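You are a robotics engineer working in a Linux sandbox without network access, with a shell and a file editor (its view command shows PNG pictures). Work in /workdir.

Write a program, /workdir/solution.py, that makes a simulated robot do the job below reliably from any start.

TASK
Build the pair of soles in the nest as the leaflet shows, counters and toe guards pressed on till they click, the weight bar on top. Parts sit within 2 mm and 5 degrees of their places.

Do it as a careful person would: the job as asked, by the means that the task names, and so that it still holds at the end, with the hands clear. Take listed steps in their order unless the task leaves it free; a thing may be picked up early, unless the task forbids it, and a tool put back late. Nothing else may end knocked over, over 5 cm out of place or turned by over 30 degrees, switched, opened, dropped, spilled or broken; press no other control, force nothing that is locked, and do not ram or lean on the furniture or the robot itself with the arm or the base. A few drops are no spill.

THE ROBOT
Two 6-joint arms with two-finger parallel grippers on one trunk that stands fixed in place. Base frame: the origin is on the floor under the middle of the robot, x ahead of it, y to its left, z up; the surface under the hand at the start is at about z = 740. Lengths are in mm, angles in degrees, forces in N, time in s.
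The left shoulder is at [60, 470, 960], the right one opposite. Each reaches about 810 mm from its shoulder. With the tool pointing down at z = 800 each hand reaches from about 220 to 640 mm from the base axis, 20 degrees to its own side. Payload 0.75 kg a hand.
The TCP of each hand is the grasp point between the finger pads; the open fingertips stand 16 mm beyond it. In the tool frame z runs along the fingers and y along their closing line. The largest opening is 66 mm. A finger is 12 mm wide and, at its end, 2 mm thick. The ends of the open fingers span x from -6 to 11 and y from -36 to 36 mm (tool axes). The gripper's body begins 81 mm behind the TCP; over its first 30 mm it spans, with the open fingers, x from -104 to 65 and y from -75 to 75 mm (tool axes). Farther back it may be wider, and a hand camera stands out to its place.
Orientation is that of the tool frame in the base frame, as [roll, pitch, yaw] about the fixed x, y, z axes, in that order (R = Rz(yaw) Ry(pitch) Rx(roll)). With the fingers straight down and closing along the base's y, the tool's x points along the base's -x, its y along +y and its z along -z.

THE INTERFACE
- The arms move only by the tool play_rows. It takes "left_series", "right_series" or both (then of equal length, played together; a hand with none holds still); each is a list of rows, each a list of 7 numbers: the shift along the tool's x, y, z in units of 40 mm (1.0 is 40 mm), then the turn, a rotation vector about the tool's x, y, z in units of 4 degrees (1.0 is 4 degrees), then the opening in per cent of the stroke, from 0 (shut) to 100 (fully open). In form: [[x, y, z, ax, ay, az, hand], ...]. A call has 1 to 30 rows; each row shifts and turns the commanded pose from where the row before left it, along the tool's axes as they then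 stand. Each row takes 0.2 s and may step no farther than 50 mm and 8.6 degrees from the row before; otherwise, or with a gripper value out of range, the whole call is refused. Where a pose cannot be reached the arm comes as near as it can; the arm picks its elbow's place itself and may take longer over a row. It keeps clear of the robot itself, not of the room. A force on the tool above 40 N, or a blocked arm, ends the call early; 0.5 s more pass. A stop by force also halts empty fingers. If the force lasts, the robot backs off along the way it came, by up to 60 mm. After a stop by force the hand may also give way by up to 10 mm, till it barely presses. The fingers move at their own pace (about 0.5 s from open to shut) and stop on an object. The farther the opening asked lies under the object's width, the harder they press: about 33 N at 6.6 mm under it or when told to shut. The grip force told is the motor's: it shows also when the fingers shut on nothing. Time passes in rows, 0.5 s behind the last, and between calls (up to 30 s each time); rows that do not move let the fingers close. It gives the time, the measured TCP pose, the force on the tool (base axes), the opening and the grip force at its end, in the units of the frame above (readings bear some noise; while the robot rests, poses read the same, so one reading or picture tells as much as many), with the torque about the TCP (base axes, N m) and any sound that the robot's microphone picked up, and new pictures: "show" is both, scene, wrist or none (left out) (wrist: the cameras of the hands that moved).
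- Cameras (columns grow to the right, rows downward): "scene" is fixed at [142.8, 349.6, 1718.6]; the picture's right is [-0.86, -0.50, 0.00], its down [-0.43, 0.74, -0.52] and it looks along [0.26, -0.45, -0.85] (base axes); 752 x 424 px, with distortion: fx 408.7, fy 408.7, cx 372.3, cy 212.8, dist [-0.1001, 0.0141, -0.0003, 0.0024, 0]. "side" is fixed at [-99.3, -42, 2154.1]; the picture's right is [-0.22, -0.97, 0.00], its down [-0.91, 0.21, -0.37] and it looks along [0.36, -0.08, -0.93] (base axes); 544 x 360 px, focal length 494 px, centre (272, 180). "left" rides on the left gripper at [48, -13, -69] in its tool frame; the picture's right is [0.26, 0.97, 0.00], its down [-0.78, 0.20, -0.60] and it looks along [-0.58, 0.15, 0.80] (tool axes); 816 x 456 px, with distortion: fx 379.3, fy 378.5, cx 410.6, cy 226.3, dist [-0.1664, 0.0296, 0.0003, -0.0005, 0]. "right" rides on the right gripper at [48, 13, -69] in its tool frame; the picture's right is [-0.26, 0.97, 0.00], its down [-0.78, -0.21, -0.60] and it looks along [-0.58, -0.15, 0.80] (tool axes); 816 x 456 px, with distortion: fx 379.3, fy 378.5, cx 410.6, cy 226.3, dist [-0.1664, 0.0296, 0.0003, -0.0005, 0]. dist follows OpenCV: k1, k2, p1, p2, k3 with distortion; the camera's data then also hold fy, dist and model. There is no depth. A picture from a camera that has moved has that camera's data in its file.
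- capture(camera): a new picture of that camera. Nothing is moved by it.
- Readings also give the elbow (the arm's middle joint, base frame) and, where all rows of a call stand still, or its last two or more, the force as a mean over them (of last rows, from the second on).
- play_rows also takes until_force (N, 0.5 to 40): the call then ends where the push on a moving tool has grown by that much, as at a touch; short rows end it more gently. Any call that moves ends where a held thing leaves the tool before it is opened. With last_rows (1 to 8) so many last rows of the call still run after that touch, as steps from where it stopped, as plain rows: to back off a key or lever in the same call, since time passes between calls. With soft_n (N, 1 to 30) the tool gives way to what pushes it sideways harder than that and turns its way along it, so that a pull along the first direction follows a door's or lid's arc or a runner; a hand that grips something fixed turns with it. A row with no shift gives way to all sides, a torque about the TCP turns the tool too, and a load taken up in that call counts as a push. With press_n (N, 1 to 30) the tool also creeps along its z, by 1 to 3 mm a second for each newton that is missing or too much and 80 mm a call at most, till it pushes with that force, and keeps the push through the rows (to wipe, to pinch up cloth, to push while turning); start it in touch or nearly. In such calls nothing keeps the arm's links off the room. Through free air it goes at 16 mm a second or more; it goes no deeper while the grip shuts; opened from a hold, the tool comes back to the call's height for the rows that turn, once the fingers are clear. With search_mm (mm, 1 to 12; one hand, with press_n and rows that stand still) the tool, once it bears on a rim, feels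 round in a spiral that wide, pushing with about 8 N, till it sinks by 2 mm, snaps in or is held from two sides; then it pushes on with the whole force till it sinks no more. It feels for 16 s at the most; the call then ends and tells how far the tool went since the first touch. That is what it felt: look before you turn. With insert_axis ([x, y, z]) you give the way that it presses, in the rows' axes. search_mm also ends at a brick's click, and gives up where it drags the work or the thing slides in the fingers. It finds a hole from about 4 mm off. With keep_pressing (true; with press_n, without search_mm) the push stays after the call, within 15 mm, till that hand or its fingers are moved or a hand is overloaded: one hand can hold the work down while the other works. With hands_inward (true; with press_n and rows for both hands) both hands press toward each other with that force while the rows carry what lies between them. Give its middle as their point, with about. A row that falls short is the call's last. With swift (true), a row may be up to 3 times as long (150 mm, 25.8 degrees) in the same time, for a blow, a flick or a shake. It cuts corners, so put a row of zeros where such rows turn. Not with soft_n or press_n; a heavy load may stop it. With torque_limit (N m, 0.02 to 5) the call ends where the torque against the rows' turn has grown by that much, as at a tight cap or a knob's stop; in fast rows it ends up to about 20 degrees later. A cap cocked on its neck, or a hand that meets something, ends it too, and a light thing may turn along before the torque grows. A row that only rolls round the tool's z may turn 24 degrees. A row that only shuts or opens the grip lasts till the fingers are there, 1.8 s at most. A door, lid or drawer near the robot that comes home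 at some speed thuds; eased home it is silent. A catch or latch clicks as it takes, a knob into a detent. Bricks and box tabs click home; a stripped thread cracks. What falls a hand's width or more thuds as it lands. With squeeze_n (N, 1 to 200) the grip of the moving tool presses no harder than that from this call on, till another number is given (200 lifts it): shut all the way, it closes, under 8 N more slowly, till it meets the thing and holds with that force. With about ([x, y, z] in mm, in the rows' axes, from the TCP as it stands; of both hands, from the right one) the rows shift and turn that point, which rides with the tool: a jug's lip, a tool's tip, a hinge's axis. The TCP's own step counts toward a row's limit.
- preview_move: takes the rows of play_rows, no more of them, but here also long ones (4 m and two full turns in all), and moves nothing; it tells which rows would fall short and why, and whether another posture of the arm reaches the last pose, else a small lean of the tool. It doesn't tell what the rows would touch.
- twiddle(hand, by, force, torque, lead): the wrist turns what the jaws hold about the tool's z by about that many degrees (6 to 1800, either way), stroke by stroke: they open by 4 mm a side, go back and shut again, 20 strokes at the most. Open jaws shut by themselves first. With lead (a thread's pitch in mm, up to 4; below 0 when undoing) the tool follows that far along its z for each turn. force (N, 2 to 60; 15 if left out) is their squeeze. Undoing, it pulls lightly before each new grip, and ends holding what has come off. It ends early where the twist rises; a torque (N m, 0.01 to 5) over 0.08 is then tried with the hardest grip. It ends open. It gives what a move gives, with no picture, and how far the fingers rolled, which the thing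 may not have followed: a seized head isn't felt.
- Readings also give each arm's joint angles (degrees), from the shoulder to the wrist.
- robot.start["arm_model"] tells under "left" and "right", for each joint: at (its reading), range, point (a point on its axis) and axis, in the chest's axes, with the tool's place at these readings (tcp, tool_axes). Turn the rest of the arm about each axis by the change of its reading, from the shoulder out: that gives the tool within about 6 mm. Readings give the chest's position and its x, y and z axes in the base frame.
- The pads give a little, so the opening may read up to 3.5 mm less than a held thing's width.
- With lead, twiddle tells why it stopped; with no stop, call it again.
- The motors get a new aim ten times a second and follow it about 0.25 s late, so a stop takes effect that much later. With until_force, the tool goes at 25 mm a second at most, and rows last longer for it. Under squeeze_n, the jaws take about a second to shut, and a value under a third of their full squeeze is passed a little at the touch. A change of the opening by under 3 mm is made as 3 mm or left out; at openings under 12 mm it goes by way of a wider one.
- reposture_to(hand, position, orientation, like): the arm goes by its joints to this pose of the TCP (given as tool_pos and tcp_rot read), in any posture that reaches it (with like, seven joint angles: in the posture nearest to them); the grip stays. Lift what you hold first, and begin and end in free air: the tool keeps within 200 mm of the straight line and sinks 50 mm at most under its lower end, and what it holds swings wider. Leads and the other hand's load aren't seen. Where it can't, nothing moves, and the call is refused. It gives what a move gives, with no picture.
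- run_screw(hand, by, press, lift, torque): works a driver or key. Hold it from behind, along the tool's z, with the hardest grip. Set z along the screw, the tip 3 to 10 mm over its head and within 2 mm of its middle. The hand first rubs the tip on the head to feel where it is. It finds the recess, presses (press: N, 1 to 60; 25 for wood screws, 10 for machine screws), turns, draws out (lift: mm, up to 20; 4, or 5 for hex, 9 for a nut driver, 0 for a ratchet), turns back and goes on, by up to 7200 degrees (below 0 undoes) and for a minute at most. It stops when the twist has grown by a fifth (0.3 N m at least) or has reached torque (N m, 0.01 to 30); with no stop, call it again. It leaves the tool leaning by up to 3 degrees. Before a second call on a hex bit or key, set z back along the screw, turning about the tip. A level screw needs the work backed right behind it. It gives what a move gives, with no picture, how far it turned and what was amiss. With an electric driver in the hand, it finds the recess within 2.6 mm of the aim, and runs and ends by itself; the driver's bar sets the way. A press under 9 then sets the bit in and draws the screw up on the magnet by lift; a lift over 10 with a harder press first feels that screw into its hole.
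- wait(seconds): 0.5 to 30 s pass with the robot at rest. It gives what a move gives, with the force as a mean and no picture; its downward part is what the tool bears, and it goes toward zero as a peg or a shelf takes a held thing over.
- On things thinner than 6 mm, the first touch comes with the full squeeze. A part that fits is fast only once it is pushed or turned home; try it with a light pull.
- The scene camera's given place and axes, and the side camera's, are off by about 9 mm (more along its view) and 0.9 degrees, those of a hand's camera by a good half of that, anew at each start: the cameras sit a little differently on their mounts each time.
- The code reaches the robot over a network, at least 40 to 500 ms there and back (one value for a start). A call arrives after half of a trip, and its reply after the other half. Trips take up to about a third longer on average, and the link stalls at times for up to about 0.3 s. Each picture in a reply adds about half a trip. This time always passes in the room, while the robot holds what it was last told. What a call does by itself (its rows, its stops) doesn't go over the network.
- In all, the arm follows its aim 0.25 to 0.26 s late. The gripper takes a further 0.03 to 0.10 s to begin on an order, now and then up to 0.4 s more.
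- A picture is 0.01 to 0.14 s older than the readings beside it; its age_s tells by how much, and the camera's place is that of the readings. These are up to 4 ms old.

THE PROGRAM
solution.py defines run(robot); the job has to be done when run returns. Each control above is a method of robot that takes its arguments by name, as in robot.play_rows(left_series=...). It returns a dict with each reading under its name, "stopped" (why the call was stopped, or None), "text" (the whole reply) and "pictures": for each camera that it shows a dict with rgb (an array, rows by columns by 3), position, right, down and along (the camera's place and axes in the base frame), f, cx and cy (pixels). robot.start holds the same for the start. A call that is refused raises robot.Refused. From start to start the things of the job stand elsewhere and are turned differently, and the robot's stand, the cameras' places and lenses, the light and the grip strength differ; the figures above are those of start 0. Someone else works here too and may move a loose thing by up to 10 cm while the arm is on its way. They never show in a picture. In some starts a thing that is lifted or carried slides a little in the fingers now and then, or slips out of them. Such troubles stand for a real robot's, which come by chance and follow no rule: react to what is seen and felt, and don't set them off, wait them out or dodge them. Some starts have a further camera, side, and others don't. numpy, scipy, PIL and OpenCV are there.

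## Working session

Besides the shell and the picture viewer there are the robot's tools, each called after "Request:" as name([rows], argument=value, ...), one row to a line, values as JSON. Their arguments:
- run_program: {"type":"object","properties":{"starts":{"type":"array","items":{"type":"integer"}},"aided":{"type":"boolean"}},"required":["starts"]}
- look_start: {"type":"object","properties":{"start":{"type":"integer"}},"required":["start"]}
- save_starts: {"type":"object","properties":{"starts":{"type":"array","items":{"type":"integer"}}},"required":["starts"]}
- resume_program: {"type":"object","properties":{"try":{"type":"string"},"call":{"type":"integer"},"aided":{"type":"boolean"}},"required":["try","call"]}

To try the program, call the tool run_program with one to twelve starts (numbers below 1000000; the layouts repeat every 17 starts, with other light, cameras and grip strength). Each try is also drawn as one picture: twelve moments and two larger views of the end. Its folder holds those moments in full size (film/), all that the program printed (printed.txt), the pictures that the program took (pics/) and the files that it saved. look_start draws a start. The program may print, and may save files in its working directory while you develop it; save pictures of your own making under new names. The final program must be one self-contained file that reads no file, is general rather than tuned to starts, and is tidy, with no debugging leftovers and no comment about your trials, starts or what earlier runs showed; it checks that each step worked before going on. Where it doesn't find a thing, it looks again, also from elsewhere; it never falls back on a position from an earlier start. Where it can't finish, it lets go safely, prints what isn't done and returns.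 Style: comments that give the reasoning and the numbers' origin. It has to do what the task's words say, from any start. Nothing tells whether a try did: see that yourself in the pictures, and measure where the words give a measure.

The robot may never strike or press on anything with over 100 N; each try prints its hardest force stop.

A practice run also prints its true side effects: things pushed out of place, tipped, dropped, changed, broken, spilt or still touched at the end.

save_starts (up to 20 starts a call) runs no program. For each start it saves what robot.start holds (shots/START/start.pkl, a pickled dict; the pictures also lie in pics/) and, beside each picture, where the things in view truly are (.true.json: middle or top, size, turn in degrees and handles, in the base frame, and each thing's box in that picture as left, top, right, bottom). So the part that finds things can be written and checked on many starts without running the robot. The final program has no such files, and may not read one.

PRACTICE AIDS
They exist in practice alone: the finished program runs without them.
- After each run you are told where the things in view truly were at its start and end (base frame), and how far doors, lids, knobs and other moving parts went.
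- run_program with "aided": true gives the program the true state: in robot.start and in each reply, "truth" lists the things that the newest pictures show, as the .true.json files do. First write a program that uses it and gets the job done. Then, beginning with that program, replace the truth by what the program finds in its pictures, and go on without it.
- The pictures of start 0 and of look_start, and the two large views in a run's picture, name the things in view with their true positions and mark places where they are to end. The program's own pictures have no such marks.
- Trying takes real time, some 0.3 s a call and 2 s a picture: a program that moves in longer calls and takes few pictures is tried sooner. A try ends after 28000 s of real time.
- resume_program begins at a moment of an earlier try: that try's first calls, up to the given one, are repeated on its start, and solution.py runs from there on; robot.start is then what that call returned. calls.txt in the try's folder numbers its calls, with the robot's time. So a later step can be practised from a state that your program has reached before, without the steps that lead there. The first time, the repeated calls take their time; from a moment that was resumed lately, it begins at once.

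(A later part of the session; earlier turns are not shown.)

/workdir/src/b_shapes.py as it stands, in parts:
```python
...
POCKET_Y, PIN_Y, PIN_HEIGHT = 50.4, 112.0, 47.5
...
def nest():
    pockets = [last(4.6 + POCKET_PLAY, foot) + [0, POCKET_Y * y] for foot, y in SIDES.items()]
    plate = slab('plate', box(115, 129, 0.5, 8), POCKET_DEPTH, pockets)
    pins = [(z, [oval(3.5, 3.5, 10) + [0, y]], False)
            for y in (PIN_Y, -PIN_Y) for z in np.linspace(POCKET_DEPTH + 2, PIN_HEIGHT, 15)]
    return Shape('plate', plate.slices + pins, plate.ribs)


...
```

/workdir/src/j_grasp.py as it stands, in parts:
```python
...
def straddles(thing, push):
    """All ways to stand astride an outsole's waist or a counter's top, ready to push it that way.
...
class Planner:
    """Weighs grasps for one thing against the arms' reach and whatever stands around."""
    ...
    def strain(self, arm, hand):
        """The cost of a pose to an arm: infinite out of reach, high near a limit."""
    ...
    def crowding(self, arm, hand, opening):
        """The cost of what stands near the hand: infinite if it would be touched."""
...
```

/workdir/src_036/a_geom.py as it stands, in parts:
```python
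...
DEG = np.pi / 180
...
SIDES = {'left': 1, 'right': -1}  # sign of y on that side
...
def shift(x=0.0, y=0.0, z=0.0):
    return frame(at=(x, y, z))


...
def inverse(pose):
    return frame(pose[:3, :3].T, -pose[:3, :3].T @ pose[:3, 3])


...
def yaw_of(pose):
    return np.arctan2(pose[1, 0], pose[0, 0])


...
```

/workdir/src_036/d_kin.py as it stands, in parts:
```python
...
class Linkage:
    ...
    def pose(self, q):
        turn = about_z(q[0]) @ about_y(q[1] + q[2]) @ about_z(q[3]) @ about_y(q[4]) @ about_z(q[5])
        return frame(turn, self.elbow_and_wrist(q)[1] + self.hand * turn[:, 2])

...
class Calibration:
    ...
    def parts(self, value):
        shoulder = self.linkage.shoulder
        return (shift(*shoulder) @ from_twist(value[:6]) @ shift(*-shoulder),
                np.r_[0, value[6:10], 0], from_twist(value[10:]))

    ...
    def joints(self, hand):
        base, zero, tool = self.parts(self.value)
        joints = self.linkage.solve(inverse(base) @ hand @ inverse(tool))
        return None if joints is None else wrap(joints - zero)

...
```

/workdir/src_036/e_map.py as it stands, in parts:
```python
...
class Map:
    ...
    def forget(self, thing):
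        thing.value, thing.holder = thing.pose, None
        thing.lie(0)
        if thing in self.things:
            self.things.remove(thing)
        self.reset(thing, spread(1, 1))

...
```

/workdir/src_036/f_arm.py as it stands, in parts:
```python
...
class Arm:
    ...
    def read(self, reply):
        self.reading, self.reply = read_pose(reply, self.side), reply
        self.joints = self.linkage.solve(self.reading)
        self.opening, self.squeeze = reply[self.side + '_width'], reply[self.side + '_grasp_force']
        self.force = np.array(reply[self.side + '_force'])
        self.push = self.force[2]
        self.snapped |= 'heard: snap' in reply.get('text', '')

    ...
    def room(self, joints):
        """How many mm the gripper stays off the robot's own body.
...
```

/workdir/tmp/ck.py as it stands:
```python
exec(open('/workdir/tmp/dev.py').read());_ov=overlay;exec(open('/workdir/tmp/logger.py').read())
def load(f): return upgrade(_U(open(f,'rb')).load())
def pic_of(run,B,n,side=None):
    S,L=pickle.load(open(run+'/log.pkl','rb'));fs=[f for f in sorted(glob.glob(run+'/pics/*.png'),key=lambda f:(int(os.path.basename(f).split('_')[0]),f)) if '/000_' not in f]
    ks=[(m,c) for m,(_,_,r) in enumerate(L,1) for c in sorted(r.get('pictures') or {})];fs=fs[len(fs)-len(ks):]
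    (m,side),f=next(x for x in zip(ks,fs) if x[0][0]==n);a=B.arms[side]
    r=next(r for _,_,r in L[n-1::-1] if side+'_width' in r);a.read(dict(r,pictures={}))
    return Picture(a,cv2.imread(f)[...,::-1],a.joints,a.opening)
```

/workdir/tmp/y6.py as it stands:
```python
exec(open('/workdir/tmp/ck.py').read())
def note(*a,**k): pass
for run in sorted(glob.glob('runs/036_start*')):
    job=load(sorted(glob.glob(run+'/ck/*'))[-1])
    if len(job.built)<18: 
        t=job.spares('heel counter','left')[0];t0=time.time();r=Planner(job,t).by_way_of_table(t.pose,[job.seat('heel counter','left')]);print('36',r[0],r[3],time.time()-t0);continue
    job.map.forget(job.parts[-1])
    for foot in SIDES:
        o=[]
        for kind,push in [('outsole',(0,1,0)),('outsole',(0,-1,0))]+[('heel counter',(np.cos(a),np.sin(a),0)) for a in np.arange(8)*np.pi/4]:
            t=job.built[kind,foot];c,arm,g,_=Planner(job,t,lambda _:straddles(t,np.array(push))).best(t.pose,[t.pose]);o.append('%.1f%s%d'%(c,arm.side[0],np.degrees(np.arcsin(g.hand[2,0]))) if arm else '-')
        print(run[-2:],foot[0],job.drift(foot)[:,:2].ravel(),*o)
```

```bash
cd /workdir; cat > tmp/y7.py <<'E'
exec(open('/workdir/tmp/ck.py').read())
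def note(*a,**k): pass
for run in ['runs/036_start35','runs/036_start48','runs/036_start41']:
    job=load(sorted(glob.glob(run+'/ck/*'))[-1])
    job.map.forget(job.parts[-1])
    print(run,job.nest.pose[:3,3],yaw_of(job.nest.pose)/DEG)
    for foot in SIDES:
        for kind in ('heel counter','toe guard'):
          for push in ((1,0,0),(-1,0,0)):
            t=job.built[kind,foot];P=Planner(job,t,lambda _:straddles(t,np.array(push,float)))
            rows=[]
            for g in P.grasps:
                if g.cost>12: continue
                for arm in job.arms.values():
                    h=t.pose@g.hand;s=P.strain(arm,h);c=P.crowding(arm,h,g.opening)
                    j=arm.calibration.joints(h)
                    rows.append((s<np.inf,c<np.inf, j is not None and arm.room(j)>2,g.cost+3*s+2*c))
            r=np.array(rows,float);print(foot,kind,push,len(r),r[:,:3].sum(0),r[:,3].min())
E
python tmp/y7.py
```

```text
runs/036_start35 [ 321.21 -103.93  748.09] 0.7729427978353564
left heel counter (1, 0, 0) 168 [  0. 152.   0.] inf
left heel counter (-1, 0, 0) 168 [  0. 152.   0.] inf
left toe guard (1, 0, 0) 244 [119. 222. 131.] 0.9104651281239321
left toe guard (-1, 0, 0) 244 [127. 222. 139.] 0.5233597699967505
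right heel counter (1, 0, 0) 168 [  0. 150.   0.] inf
right heel counter (-1, 0, 0) 168 [  0. 158.   0.] inf
right toe guard (1, 0, 0) 252 [121. 228. 131.] 0.3894687426010879
right toe guard (-1, 0, 0) 252 [124. 226. 138.] 0.3894687426010879
runs/036_start48 [ 315.56 -205.97  747.92] -0.23667013259169617
left heel counter (1, 0, 0) 168 [  1. 152.   1.] inf
left heel counter (-1, 0, 0) 168 [  0. 154.   0.] inf
left toe guard (1, 0, 0) 252 [126. 228. 139.] 0.3882849856109005
left toe guard (-1, 0, 0) 252 [133. 228. 144.] 0.3882849856109005
right heel counter (1, 0, 0) 168 [  0. 152.   0.] inf
right heel counter (-1, 0, 0) 168 [  0. 154.   0.] inf
right toe guard (1, 0, 0) 244 [122. 220. 122.] 0.2936201492538837
right toe guard (-1, 0, 0) 244 [122. 222. 122.] 0.2936201492538837
runs/036_start41 [371.99 -54.02 748.09] -0.026388239665938392
left heel counter (1, 0, 0) 168 [107. 152. 118.] 0.006192508247695461
left heel counter (-1, 0, 0) 168 [ 99. 152. 112.] 0.006192508247695461
left toe guard (1, 0, 0) 244 [ 81. 220.  92.] 4.922757748831816
left toe guard (-1, 0, 0) 244 [ 97. 222. 105.] 3.329596800335195
right heel counter (1, 0, 0) 168 [112. 150. 123.] 0.012629610502079558
right heel counter (-1, 0, 0) 168 [103. 158. 116.] 0.012629610502079558
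right toe guard (1, 0, 0) 244 [ 87. 220.  91.] 1.2488458022656281
right toe guard (-1, 0, 0) 244 [ 90. 222. 103.] 1.0381991241610764
```

```bash
cd /workdir; cat tmp/y4.py; python tmp/y4.py 'runs/036_start*'; python tmp/y6.py
```

```text
exec(open('/workdir/tmp/ck.py').read())
def nominal(job,kind,foot):
    o=job.nest.pose@shift(y=POCKET_Y*SIDES[foot])
    if kind=='outsole': return o
    m=o@shift(z=4)
    if kind in RECESS: x,y=RECESS[kind];return m@shift(x,-SIDES[foot]*y,0)
    if kind in WALLS: return m@shift(WALLS[kind][0],0,0)
    return m
def off(job,kind,foot):
    return (inverse(nominal(job,kind,foot))@job.built[kind,foot].pose)[:2,3]
for run in sorted(glob.glob(sys.argv[1])):
    st={}
    for f in sorted(glob.glob(run+'/ck/*')):
        job=load(f);st[len(job.built)]=job if len(job.built) not in st or len(job.built)==18 else st[len(job.built)]
    for foot in SIDES:
        s=run[-2:]+foot[0]
        for n in (2,4,12,14,16,18):
            if n in st: s+=' |%d '%n+' '.join('%4.1f,%4.1f'%tuple(off(st[n],k,foot)) for k in (('outsole',) if n==2 else ('outsole','midsole') if n in(4,16) else ('midsole',)))
        if 16 in st: s+=' || '+' '.join('%.1f'%norm(off(st[16],k,foot)) for k in (*RECESS,*WALLS))
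        if 18 in st: s+=' ins %.1f'%norm(off(st[18],'insole',foot))
        print(s)
35l |2  1.0,-0.1 |4  0.8, 0.2  0.7, 0.5 |12  0.8, 0.3 |14  1.3, 0.8 |16  0.7, 0.4  0.5, 0.9 |18  0.6, 0.3 || 1.2 1.3 1.5 1.4 1.2 0.7 ins 0.4
35r |2  0.1, 0.0 |4  0.2, 0.0 -0.2,-0.2 |12 -0.1,-0.4 |14 -0.5,-0.9 |16 -0.4,-0.9 -0.6,-1.3 |18 -0.5,-1.2 || 2.0 1.1 1.1 1.0 1.2 0.2 ins 2.5
36l |2 -0.3,-0.4 |4 -0.0, 0.1 -0.5, 0.8 |12 -0.3, 0.7 |14 -0.3, 0.8
36r |2 -0.2, 0.0 |4 -0.1,-0.1 -0.4,-0.6 |12 -0.4,-0.4 |14 -0.1,-0.6
37l |2 -0.5,-0.3 |4 -0.3, 0.3 -1.1, 0.1 |12 -1.1, 0.2 |14 -0.1,-0.6 |16  0.1,-0.6 -0.5,-0.6 |18 -0.6, 0.3 || 0.2 0.3 0.8 1.1 0.5 0.7 ins 1.2
37r |2 -0.2,-0.0 |4  0.2,-0.8 -0.4,-0.6 |12 -0.4,-0.3 |14  0.8,-0.3 |16  0.4,-0.1  0.7,-0.1 |18  0.9, 0.2 || 2.0 1.1 1.2 1.3 1.3 1.3 ins 1.0
38l |2 -0.3, 0.3 |4 -0.1, 0.2 -0.2, 0.0 |12  0.0, 0.3 |14  1.6,-0.4 |16  1.4,-0.5  1.1,-1.0 |18  0.7,-0.6 || 1.7 0.9 2.2 1.5 1.1 1.0 ins 1.5
38r |2 -0.1, 0.2 |4  0.0,-0.6 -0.2,-0.7 |12  0.1,-0.3 |14  0.3, 0.3 |16  0.9, 0.4  0.6, 0.9 |18  0.5, 1.1 || 0.8 1.4 2.1 2.0 0.5 1.6 ins 1.2
39l |2 -0.1, 0.2 |4  0.2, 0.8 -0.1, 1.1 |12  0.0, 1.1 |14  0.1, 0.1 |16 -0.1, 0.2 -0.6,-0.3 |18 -0.5,-0.3 || 1.3 1.2 0.7 1.1 0.5 1.5 ins 1.2
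39r |2  0.2, 0.0 |4  0.2,-0.2 -0.3,-0.3 |12 -0.2,-0.1 |14  0.2, 0.3 |16 -0.0, 0.1 -0.4, 0.1 |18 -0.4, 0.3 || 1.0 0.3 1.9 1.4 0.9 1.4 ins 1.2
41l |2  0.4, 0.0 |4  0.0, 0.2 -0.1, 0.8 |12 -0.1, 0.4 |14 -0.1, 0.7 |16  0.1,-0.3 -0.4,-0.1 |18 -0.9,-0.6 || 0.7 0.3 1.2 1.2 0.3 0.3 ins 1.2
41r |2  0.1, 0.0 |4  0.6,-0.3  0.8,-0.6 |12  0.8,-0.7 |14 -0.0,-1.0 |16 -0.1,-0.6 -0.3,-1.1 |18 -0.0,-1.1 || 1.7 0.9 0.3 0.2 1.0 0.3 ins 1.1
43l |2  0.0,-0.3 |4 -0.2,-0.3 -0.5,-0.4 |12 -0.4,-0.8 |14 -0.9,-0.5 |16 -0.3, 0.1 -0.8, 0.0 |18 -0.5,-0.5 || 2.6 1.7 1.4 1.5 1.3 0.8 ins 1.7
43r |2 -0.1, 0.3 |4 -0.1,-0.1 -0.4,-0.5 |12 -0.4,-0.7 |14 -0.3,-0.7 |16 -0.1,-0.6 -0.2,-0.7 |18  0.2,-0.4 || 0.8 0.3 0.2 0.7 0.7 0.2 ins 0.4
44l |2  0.5,-0.2 |4  0.2,-0.8  0.3,-0.9 |12  0.4,-1.0 |14  1.1,-0.5 |16  1.2, 0.2  1.2,-0.0 |18  1.8,-1.7 || 1.5 1.1 0.6 2.0 1.7 1.4 ins 1.9
44r |2 -0.2, 0.2 |4 -0.3, 0.2 -0.6,-0.3 |12 -0.5,-0.3 |14 -0.2,-1.3 |16 -0.1,-0.7 -0.8,-1.2 |18 -0.7,-1.5 || 1.7 1.1 1.4 1.4 1.2 0.1 ins 2.2
46l |2 -0.1,-0.2 |4 -0.2,-0.4 -0.3, 0.0 |12 -0.2, 0.0 |14 -0.9, 0.8 |16 -0.2, 0.6 -0.7, 0.7 |18 -0.5, 1.2 || 1.5 1.7 1.2 1.7 1.2 0.8 ins 1.1
46r |2  0.6,-0.4 |4  0.7,-0.6  0.3,-1.0 |12  0.4,-0.9 |14 -0.1,-0.8 |16  0.3,-0.9 -0.1,-1.3 |18 -0.2, 0.2 || 1.7 1.6 0.9 1.6 0.9 1.1 ins 0.9
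48l |2  0.2,-0.2 |4 -0.2,-0.8 -0.5,-0.8 |12 -0.4,-0.8 |14 -0.4,-0.8 |16  0.2,-0.4 -0.2,-0.8 |18  0.0,-1.0 || 1.3 0.1 2.5 1.6 0.8 0.8 ins 1.7
48r |2  0.0, 0.0 |4  0.1,-0.5 -0.4,-0.3 |12 -0.2,-0.1 |14  1.4,-0.3 |16  1.1,-0.0  1.6, 0.2 |18  2.1, 0.1 || 2.2 2.0 2.3 2.3 0.9 0.8 ins 0.7
35 l [ 0.57  0.42  0.57 -0.39] 3.0r0 3.0r0 24.7r0 5.0r0 0.1r0 7.2r0 28.4r0 7.5r0 0.1r0 4.9r10
35 r [ 0.34 -1.55  0.34 -0.64] 3.0r0 3.0r0 24.5r10 6.0r10 0.0r0 7.8r0 28.3r0 7.2r0 0.0r0 4.2r0
36 33.82171318783523 [[ -1.  -0.   0. 260.]
 [  0.  -1.   0.  80.]
 [  0.   0.   1. 740.]
 [  0.   0.   0.   1.]] 2.660767078399658
37 l [-0.52 -0.08 -0.52 -0.49] 1.0r-20 3.0r0 28.5r0 8.5r0 0.0r0 9.7l0 29.3r0 10.6r0 0.0r0 7.4r0
37 r [ 0.92 -1.23  0.9   1.11] 3.1r0 3.1r0 28.6r0 7.4r0 0.0r0 11.1r0 29.5r0 10.9r0 0.0r0 8.7r0
38 l [ 0.7  -1.12  0.7  -1.12] 3.0l0 3.0l0 28.6l0 7.9l0 0.0l0 10.9l10 29.5l0 11.1l0 0.0l0 7.4l0
38 r [0.24 0.37 0.24 0.88] 3.3r-10 3.8r10 28.7r10 7.5r10 0.0r0 11.1l0 29.5l0 11.0r10 0.0r0 7.5r10
39 l [-0.01 -0.73 -0.01 -0.98] 1.0r-20 3.0r0 26.9r0 5.7r0 0.0r0 9.6l0 29.6r0 9.3r0 0.0r0 7.0r0
39 r [-0.38 -0.8  -0.4   0.97] 3.2r0 3.2r0 27.4r10 6.2r10 0.0r0 11.2r0 29.8r0 8.9r0 0.0r0 7.7r0
41 l [-0.3  -0.01 -0.3  -0.39] 1.1r-20 4.0r-20 0.0r0 0.0r0 0.1r0 0.0l0 0.0l0 0.0r0 0.1r0 0.0l0
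41 r [ 0.02 -2.15  0.   -0.11] 0.8r10 3.0r0 0.0r0 0.1r0 0.0r0 0.0r0 0.0r0 0.1r0 0.0r0 0.0r0
43 l [-0.03 -0.73 -0.04 -1.52] 3.0r0 3.0r0 27.2r0 8.8r10 0.0r0 9.2r0 29.7r0 11.4r0 0.0r0 6.0r0
43 r [ 0.1  -1.14  0.09  0.74] 3.0r0 3.0r0 27.7r0 8.6r10 0.0r0 10.2r0 29.6r0 12.1r10 0.0r0 6.5r0
44 l [ 1.62  0.38  1.61 -0.53] 3.8r10 0.8r10 28.8r10 7.6r10 0.1r0 12.8r10 29.9r0 11.0r10 0.1r0 9.0r10
44 r [-0.33 -1.93 -0.33 -1.15] 3.3r-10 4.0r-10 28.8r10 7.6r10 0.0r0 11.7r10 30.0r0 11.0r10 0.0r0 9.7r10
46 l [-0.25  0.56 -0.25  0.34] 3.0l0 3.0l0 0.0l0 0.1l0 0.1l0 0.0l0 0.0l0 0.1l0 0.1l0 0.0l0
46 r [ 0.53 -0.35  0.52  0.31] 4.0l-20 3.8r10 0.0l0 0.0r0 0.0l0 0.0l0 0.0l0 0.0r0 0.0l0 0.0l0
48 l [ 0.7  -0.39  0.69 -1.99] 3.3r0 0.3r0 27.5r28 8.3r10 0.1r0 10.5r0 29.9r0 11.8r10 0.1r0 6.8r0
48 r [ 1.25 -0.47  1.25  0.32] 3.3r-10 3.6r0 27.4r20 7.4r10 0.0r0 10.6r0 29.7r-10 10.9r10 0.0r0 6.8r0
```

```bash
cd /workdir; cat > tmp/y8.py <<'E'
exec(open('/workdir/tmp/ck.py').read())
def nominal(job,kind,foot):
    o=job.nest.pose@shift(y=POCKET_Y*SIDES[foot])
    return o
def off(job,kind,foot):
    P=inverse(nominal(job,kind,foot))@job.built[kind,foot].pose
    return P[0,3],P[1,3],yaw_of(P)/DEG
for run in sorted(glob.glob(sys.argv[1])):
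    st={}
    for f in sorted(glob.glob(run+'/ck/*')):
        job=load(f);st[len(job.built)]=job if len(job.built) not in st or len(job.built)==18 else st[len(job.built)]
    for foot in SIDES:
        s=run[-2:]+foot[0]
        for n in (12,16,17,18):
            if n in st: s+=' |%d '%n+'  '.join('%4.1f,%4.1f,%4.1f'%tuple(off(st[n],k,foot)) for k in ('outsole','midsole','insole') if (k,foot) in st[n].built and (k!='midsole' or n<17))
        print(s)
E
python tmp/y8.py 'runs/036_start*'; cat src/e_map.py; ls runs/036_start48; tail -30 runs/036_start48/printed.txt
```

```text
35l |12  1.0, 0.1,-1.0   0.8, 0.3,-1.3 |16  0.7, 0.4,-0.5   0.5, 0.9,-0.1 |17  0.5, 0.0,-0.4  -0.1, 0.8,-0.1 |18  0.9,-0.3,-0.4  -0.0, 0.4,-0.2
35r |12  0.2,-0.0, 0.9  -0.1,-0.4, 0.8 |16 -0.4,-0.9, 0.3  -0.6,-1.3, 0.1 |17 -0.2,-0.7, 0.2 |18 -0.2,-0.6, 0.4   1.5,-2.0,-0.4
36l |12  0.1, 0.2,-0.6  -0.3, 0.7,-0.6
36r |12 -0.2, 0.1, 0.8  -0.4,-0.4, 0.8
37l |12 -0.3, 0.4,-0.0  -1.1, 0.2,-0.1 |16  0.1,-0.6,-0.6  -0.5,-0.6,-0.5 |17 -0.8,-0.1,-0.2  -1.0,-0.3,-0.6 |18 -0.2,-0.3,-0.2  -1.2,-0.4,-0.7
37r |12  0.1,-0.3, 0.5  -0.4,-0.3, 0.9 |16  0.4,-0.1, 1.0   0.7,-0.1, 1.5 |17  0.7, 0.3, 1.1 |18  0.9, 0.0, 1.1   0.9, 0.3, 1.5
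38l |12  0.2, 0.5, 0.1   0.0, 0.3, 0.1 |16  1.4,-0.5, 0.1   1.1,-1.0, 0.4 |17  0.3,-0.4,-0.1  -0.3,-1.0,-0.1 |18  1.2,-0.9, 0.0  -0.2,-1.5,-0.1
38r |12  0.3,-0.2, 1.0   0.1,-0.3, 0.8 |16  0.9, 0.4, 0.2   0.6, 0.9, 0.2 |17  0.3, 0.8, 0.0 |18  0.3, 0.4, 0.2   0.1, 1.2,-0.0
39l |12  0.3, 0.9,-0.3   0.0, 1.1,-0.4 |16 -0.1, 0.2, 0.5  -0.6,-0.3, 0.3 |17 -0.4,-0.5, 0.0  -0.4,-1.0, 0.0 |18  0.2,-0.7,-0.1  -0.4,-1.1,-0.1
39r |12 -0.0,-0.0, 0.9  -0.2,-0.1, 0.9 |16 -0.0, 0.1, 0.8  -0.4, 0.1, 1.0 |17 -0.2, 0.3, 0.9 |18  0.0, 0.2, 0.9  -1.2, 0.4, 0.9
41l |12  0.2, 0.0,-0.7  -0.1, 0.4,-0.6 |16  0.1,-0.3, 0.0  -0.4,-0.1, 0.3 |17 -0.1,-0.0,-0.2  -1.0, 0.9, 0.4 |18  0.1,-0.6,-0.2  -1.1, 0.4, 0.5
41r |12  0.4,-0.4, 1.1   0.8,-0.7, 1.0 |16 -0.1,-0.6, 0.4  -0.3,-1.1, 0.6 |17 -0.2,-0.3, 0.4 |18  0.2,-0.9, 1.0  -0.3,-1.1, 0.8
43l |12 -0.0,-0.6,-0.8  -0.4,-0.8,-1.0 |16 -0.3, 0.1,-0.8  -0.8, 0.0,-1.2 |17 -0.2,-0.6,-0.5  -0.3,-1.4,-0.3 |18  0.1,-0.9,-0.4  -0.3,-1.7,-0.1
43r |12 -0.3,-0.3, 0.6  -0.4,-0.7, 0.5 |16 -0.1,-0.6, 0.1  -0.2,-0.7, 0.0 |17  0.2,-0.4, 0.1 |18  0.3,-0.0, 0.9  -0.4,-0.1, 0.1
44l |12  0.2,-0.8,-0.4   0.4,-1.0,-0.8 |16  1.2, 0.2,-0.7   1.2,-0.0,-0.8 |17  1.0, 0.6,-0.4   1.7, 0.6,-0.7 |18  1.5,-0.1,-0.4   1.9,-0.2,-0.7
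44r |12 -0.2, 0.1, 0.9  -0.5,-0.3, 0.7 |16 -0.1,-0.7, 0.5  -0.8,-1.2, 0.3 |17 -0.1,-0.7, 0.5 |18  0.1,-1.3, 0.4  -1.3,-1.8, 0.2
46l |12  0.0,-0.2,-0.9  -0.2, 0.0,-0.6 |16 -0.2, 0.6,-0.3  -0.7, 0.7,-0.1 |17 -0.3, 0.0, 0.0  -1.6, 0.0, 0.3 |18  0.1, 0.4,-0.1  -1.0, 0.5, 0.1
46r |12  0.8,-0.8, 1.2   0.4,-0.9, 1.0 |16  0.3,-0.9, 0.1  -0.1,-1.3, 0.1 |17  0.4,-0.7, 0.2 |18  1.0, 0.4, 0.3  -0.4,-0.8,-0.4
48l |12  0.0,-0.8,-0.4  -0.4,-0.8,-0.7 |16  0.2,-0.4,-0.9  -0.2,-0.8,-1.1 |17  0.1,-0.4,-0.7  -0.0,-0.9,-0.8 |18  1.0,-1.1,-0.8   0.0,-1.7,-0.5
48r |12  0.1,-0.3, 0.8  -0.2,-0.1, 1.4 |16  1.1,-0.0, 0.3   1.6, 0.2, 0.2 |17  1.3, 0.2, 0.2 |18  1.5, 0.0, 0.4   0.7,-0.1, 0.2

# ---------------------------------------------------------------- the map

class Thing:
    """A thing and its estimated pose: value is in the room, or in the hand while it is held."""

    def __init__(self, name, roll=0):
        self.name = name
        self.lie(roll)
        self.kind = name.removeprefix('left ').removeprefix('right ')
        self.foot = name.split()[0] if name != self.kind else None
        self.value = self.prior = np.eye(4)
        self.holder = self.grasp = None  # the arm that holds it, and how
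        self.tried = []  # the (arm, grasp) pairs used on it so far
        self.clicked = self.tamped = False  # since it was last taken

    def lie(self, roll):
        """Gives it the shape that it has when upright, at roll 0, or when fallen."""
        self.roll, self.shape = roll, FALLEN[self.name, roll] if roll else SHAPES[self.name]

    @property
    def freedom(self):
        """Scales the deviations of its pose: a round thing's yaw can't be seen, and is held still."""
        return np.r_[np.ones(5), 1 if period_of(self.kind) > 1 else 0.01]

    @property
    def pose(self):
        return self.holder.hand @ self.value if self.holder else self.value

    def offset(self):
        return to_twist(inverse(self.prior) @ self.value)

    def correct(self, step):
        self.value = self.value @ from_twist(step)


class Map:
    """Both arms' calibrations and all things' poses, estimated together from picture edges.

    It is a Kalman filter whose update is iterated: fit() moves the values to suit some pictures
    and the priors, commit() makes the result the new priors.
    """

    WOBBLE = spread(0.3, 0.08)  # what the calibration leaves unexplained in a single picture

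    def __init__(self, calibrations):
        self.calibrations, self.things, self.slots = calibrations, [], {}
        self.covariance = self.posterior = np.zeros((0, 0))
        for calibration in calibrations.values():
            self.reset(calibration, Calibration.SPREAD)

    def reset(self, node, deviation):
        """Forgets what is known of a node but its value, which is now known to this deviation."""
        if node not in self.slots:
            self.slots[node] = len(self.covariance) + np.arange(len(deviation))
            self.covariance = np.pad(self.covariance, (0, len(deviation)))
        slot = self.slots[node]
        self.covariance[slot] = self.covariance[:, slot] = 0
        self.covariance[slot, slot] = deviation ** 2
        node.prior = node.value

    def loosen(self, thing, deviation):
        self.covariance[self.slots[thing], self.slots[thing]] += (deviation * thing.freedom) ** 2

    def put(self, thing, value, deviation, holder=None):
        if thing not in self.things:
            self.things.append(thing)
        thing.value, thing.holder = value, holder
        thing.lie(thing.roll)
        self.reset(thing, deviation * thing.freedom)

    def forget(self, thing):
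        thing.value, thing.holder = thing.pose, None
        thing.lie(0)
        if thing in self.things:
            self.things.remove(thing)
        self.reset(thing, spread(1, 1))

    def hand(self, picture):
        return self.calibrations[picture.side].hand(picture.joints) @ from_twist(picture.wobble)

    def camera(self, picture):
        return self.hand(picture) @ picture.mount

    def cameras(self, pictures):
        return [self.camera(picture) for picture in pictures]

    def seen(self, picture, thing):
        """The thing's pose in the camera's frame."""
        if thing.holder and thing.holder.side == picture.side:
            return inverse(picture.mount) @ thing.value
        return inverse(self.camera(picture)) @ thing.pose

    def match(self, picture, reach, only=None):
        """Pairs things with edges. reach is in pixels, one number or a function of the thing."""
        camera = self.camera(picture)
        scene = [(thing, camera @ self.seen(picture, thing)) for thing in self.things]
        labels = picture.draw(camera, scene)
        for number, (thing, _) in enumerate(scene):
            if (only is None or thing in only) and thing not in picture.ignored:
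                pixels = reach(thing) if callable(reach) else reach
                picture.found[thing] = picture.edges(camera, scene, labels, number, pixels)

    def step(self, pictures):
        """One Gauss-Newton step on all values and on each picture's wobble."""
        size = len(self.covariance)
        matrix = np.zeros((size + 6 * len(pictures),) * 2)
        matrix[:size, :size] = np.linalg.inv(self.covariance)
        offsets = np.concatenate([node.offset() for node in self.slots])
        vector = np.r_[matrix[:size, :size] @ offsets,
                       np.concatenate([p.wobble / self.WOBBLE ** 2 for p in pictures])]
        for k, picture in enumerate(pictures):
            calibration, own = self.calibrations[picture.side], size + 6 * k + np.arange(6)
            matrix[own, own] += self.WOBBLE ** -2
            of_hand = np.c_[calibration.slopes(picture.joints), np.eye(6)]
            for thing, edges in picture.found.items():
                if len(edges.points) < 6 or thing in picture.ignored:
                    continue
                seen, slopes, slot = self.seen(picture, thing), np.eye(6), self.slots[thing]
                if not thing.holder:
                    slopes = np.c_[slopes, -adjoint(inverse(picture.mount @ seen)) @ of_hand]
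                    slot = np.r_[slot, self.slots[calibration], own]
                weight, pull = edges.evidence(seen)
                matrix[np.ix_(slot, slot)] += slopes.T @ weight @ slopes
                vector[slot] += slopes.T @ pull
        posterior = np.linalg.inv(matrix)
        step = -posterior @ vector
        self.posterior = (posterior + posterior.T)[:size, :size] / 2
        for node, slot in self.slots.items():
            node.correct(step[slot])
        for picture, change in zip(pictures, step[size:].reshape(-1, 6)):
            picture.wobble = picture.wobble + change

    def fit(self, pictures, reaches, only=None):
        for reach in reaches:
            for picture in pictures:
                self.match(picture, reach, only)
            self.step(pictures)
            self.step(pictures)

    def commit(self):
        self.covariance = self.posterior.copy()
        for node in self.slots:
            node.prior = node.value

    def settle(self, thing, level):
        """Takes it as known that a thing lies flat on a level, which corrects the rest as well."""
        slot, pose = self.slots[thing][2:5], thing.pose
        off = to_twist(inverse(flat(*pose[:2, 3], level, yaw_of(pose))) @ pose)[2:5]
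        gain = self.covariance[:, slot] @ np.linalg.inv(
            self.covariance[np.ix_(slot, slot)] + np.diag(spread(0.15, 0.05)[2:5] ** 2))
        for node, own in self.slots.items():
            node.correct(-gain[own] @ off)
        self.posterior = self.covariance - gain @ self.covariance[slot]
        self.commit()

    def revert(self, pictures):
        for picture in pictures:
            picture.wobble = np.zeros(6)
        for node in self.slots:
            node.value = node.prior

    def support(self, pictures, thing):
        """How many of the thing's edge points the pictures confirm, and how many they should."""
        pairs = [(p.found[thing], self.seen(p, thing)) for p in pictures if thing in p.found]
        return sum(e.hits(seen) for e, seen in pairs), sum(e.expected for e, _ in pairs)

calls.txt
ck
film
film.png
log.pkl
o
out.txt
pics
printed.txt
solution.py
END None [] sim 1304
```

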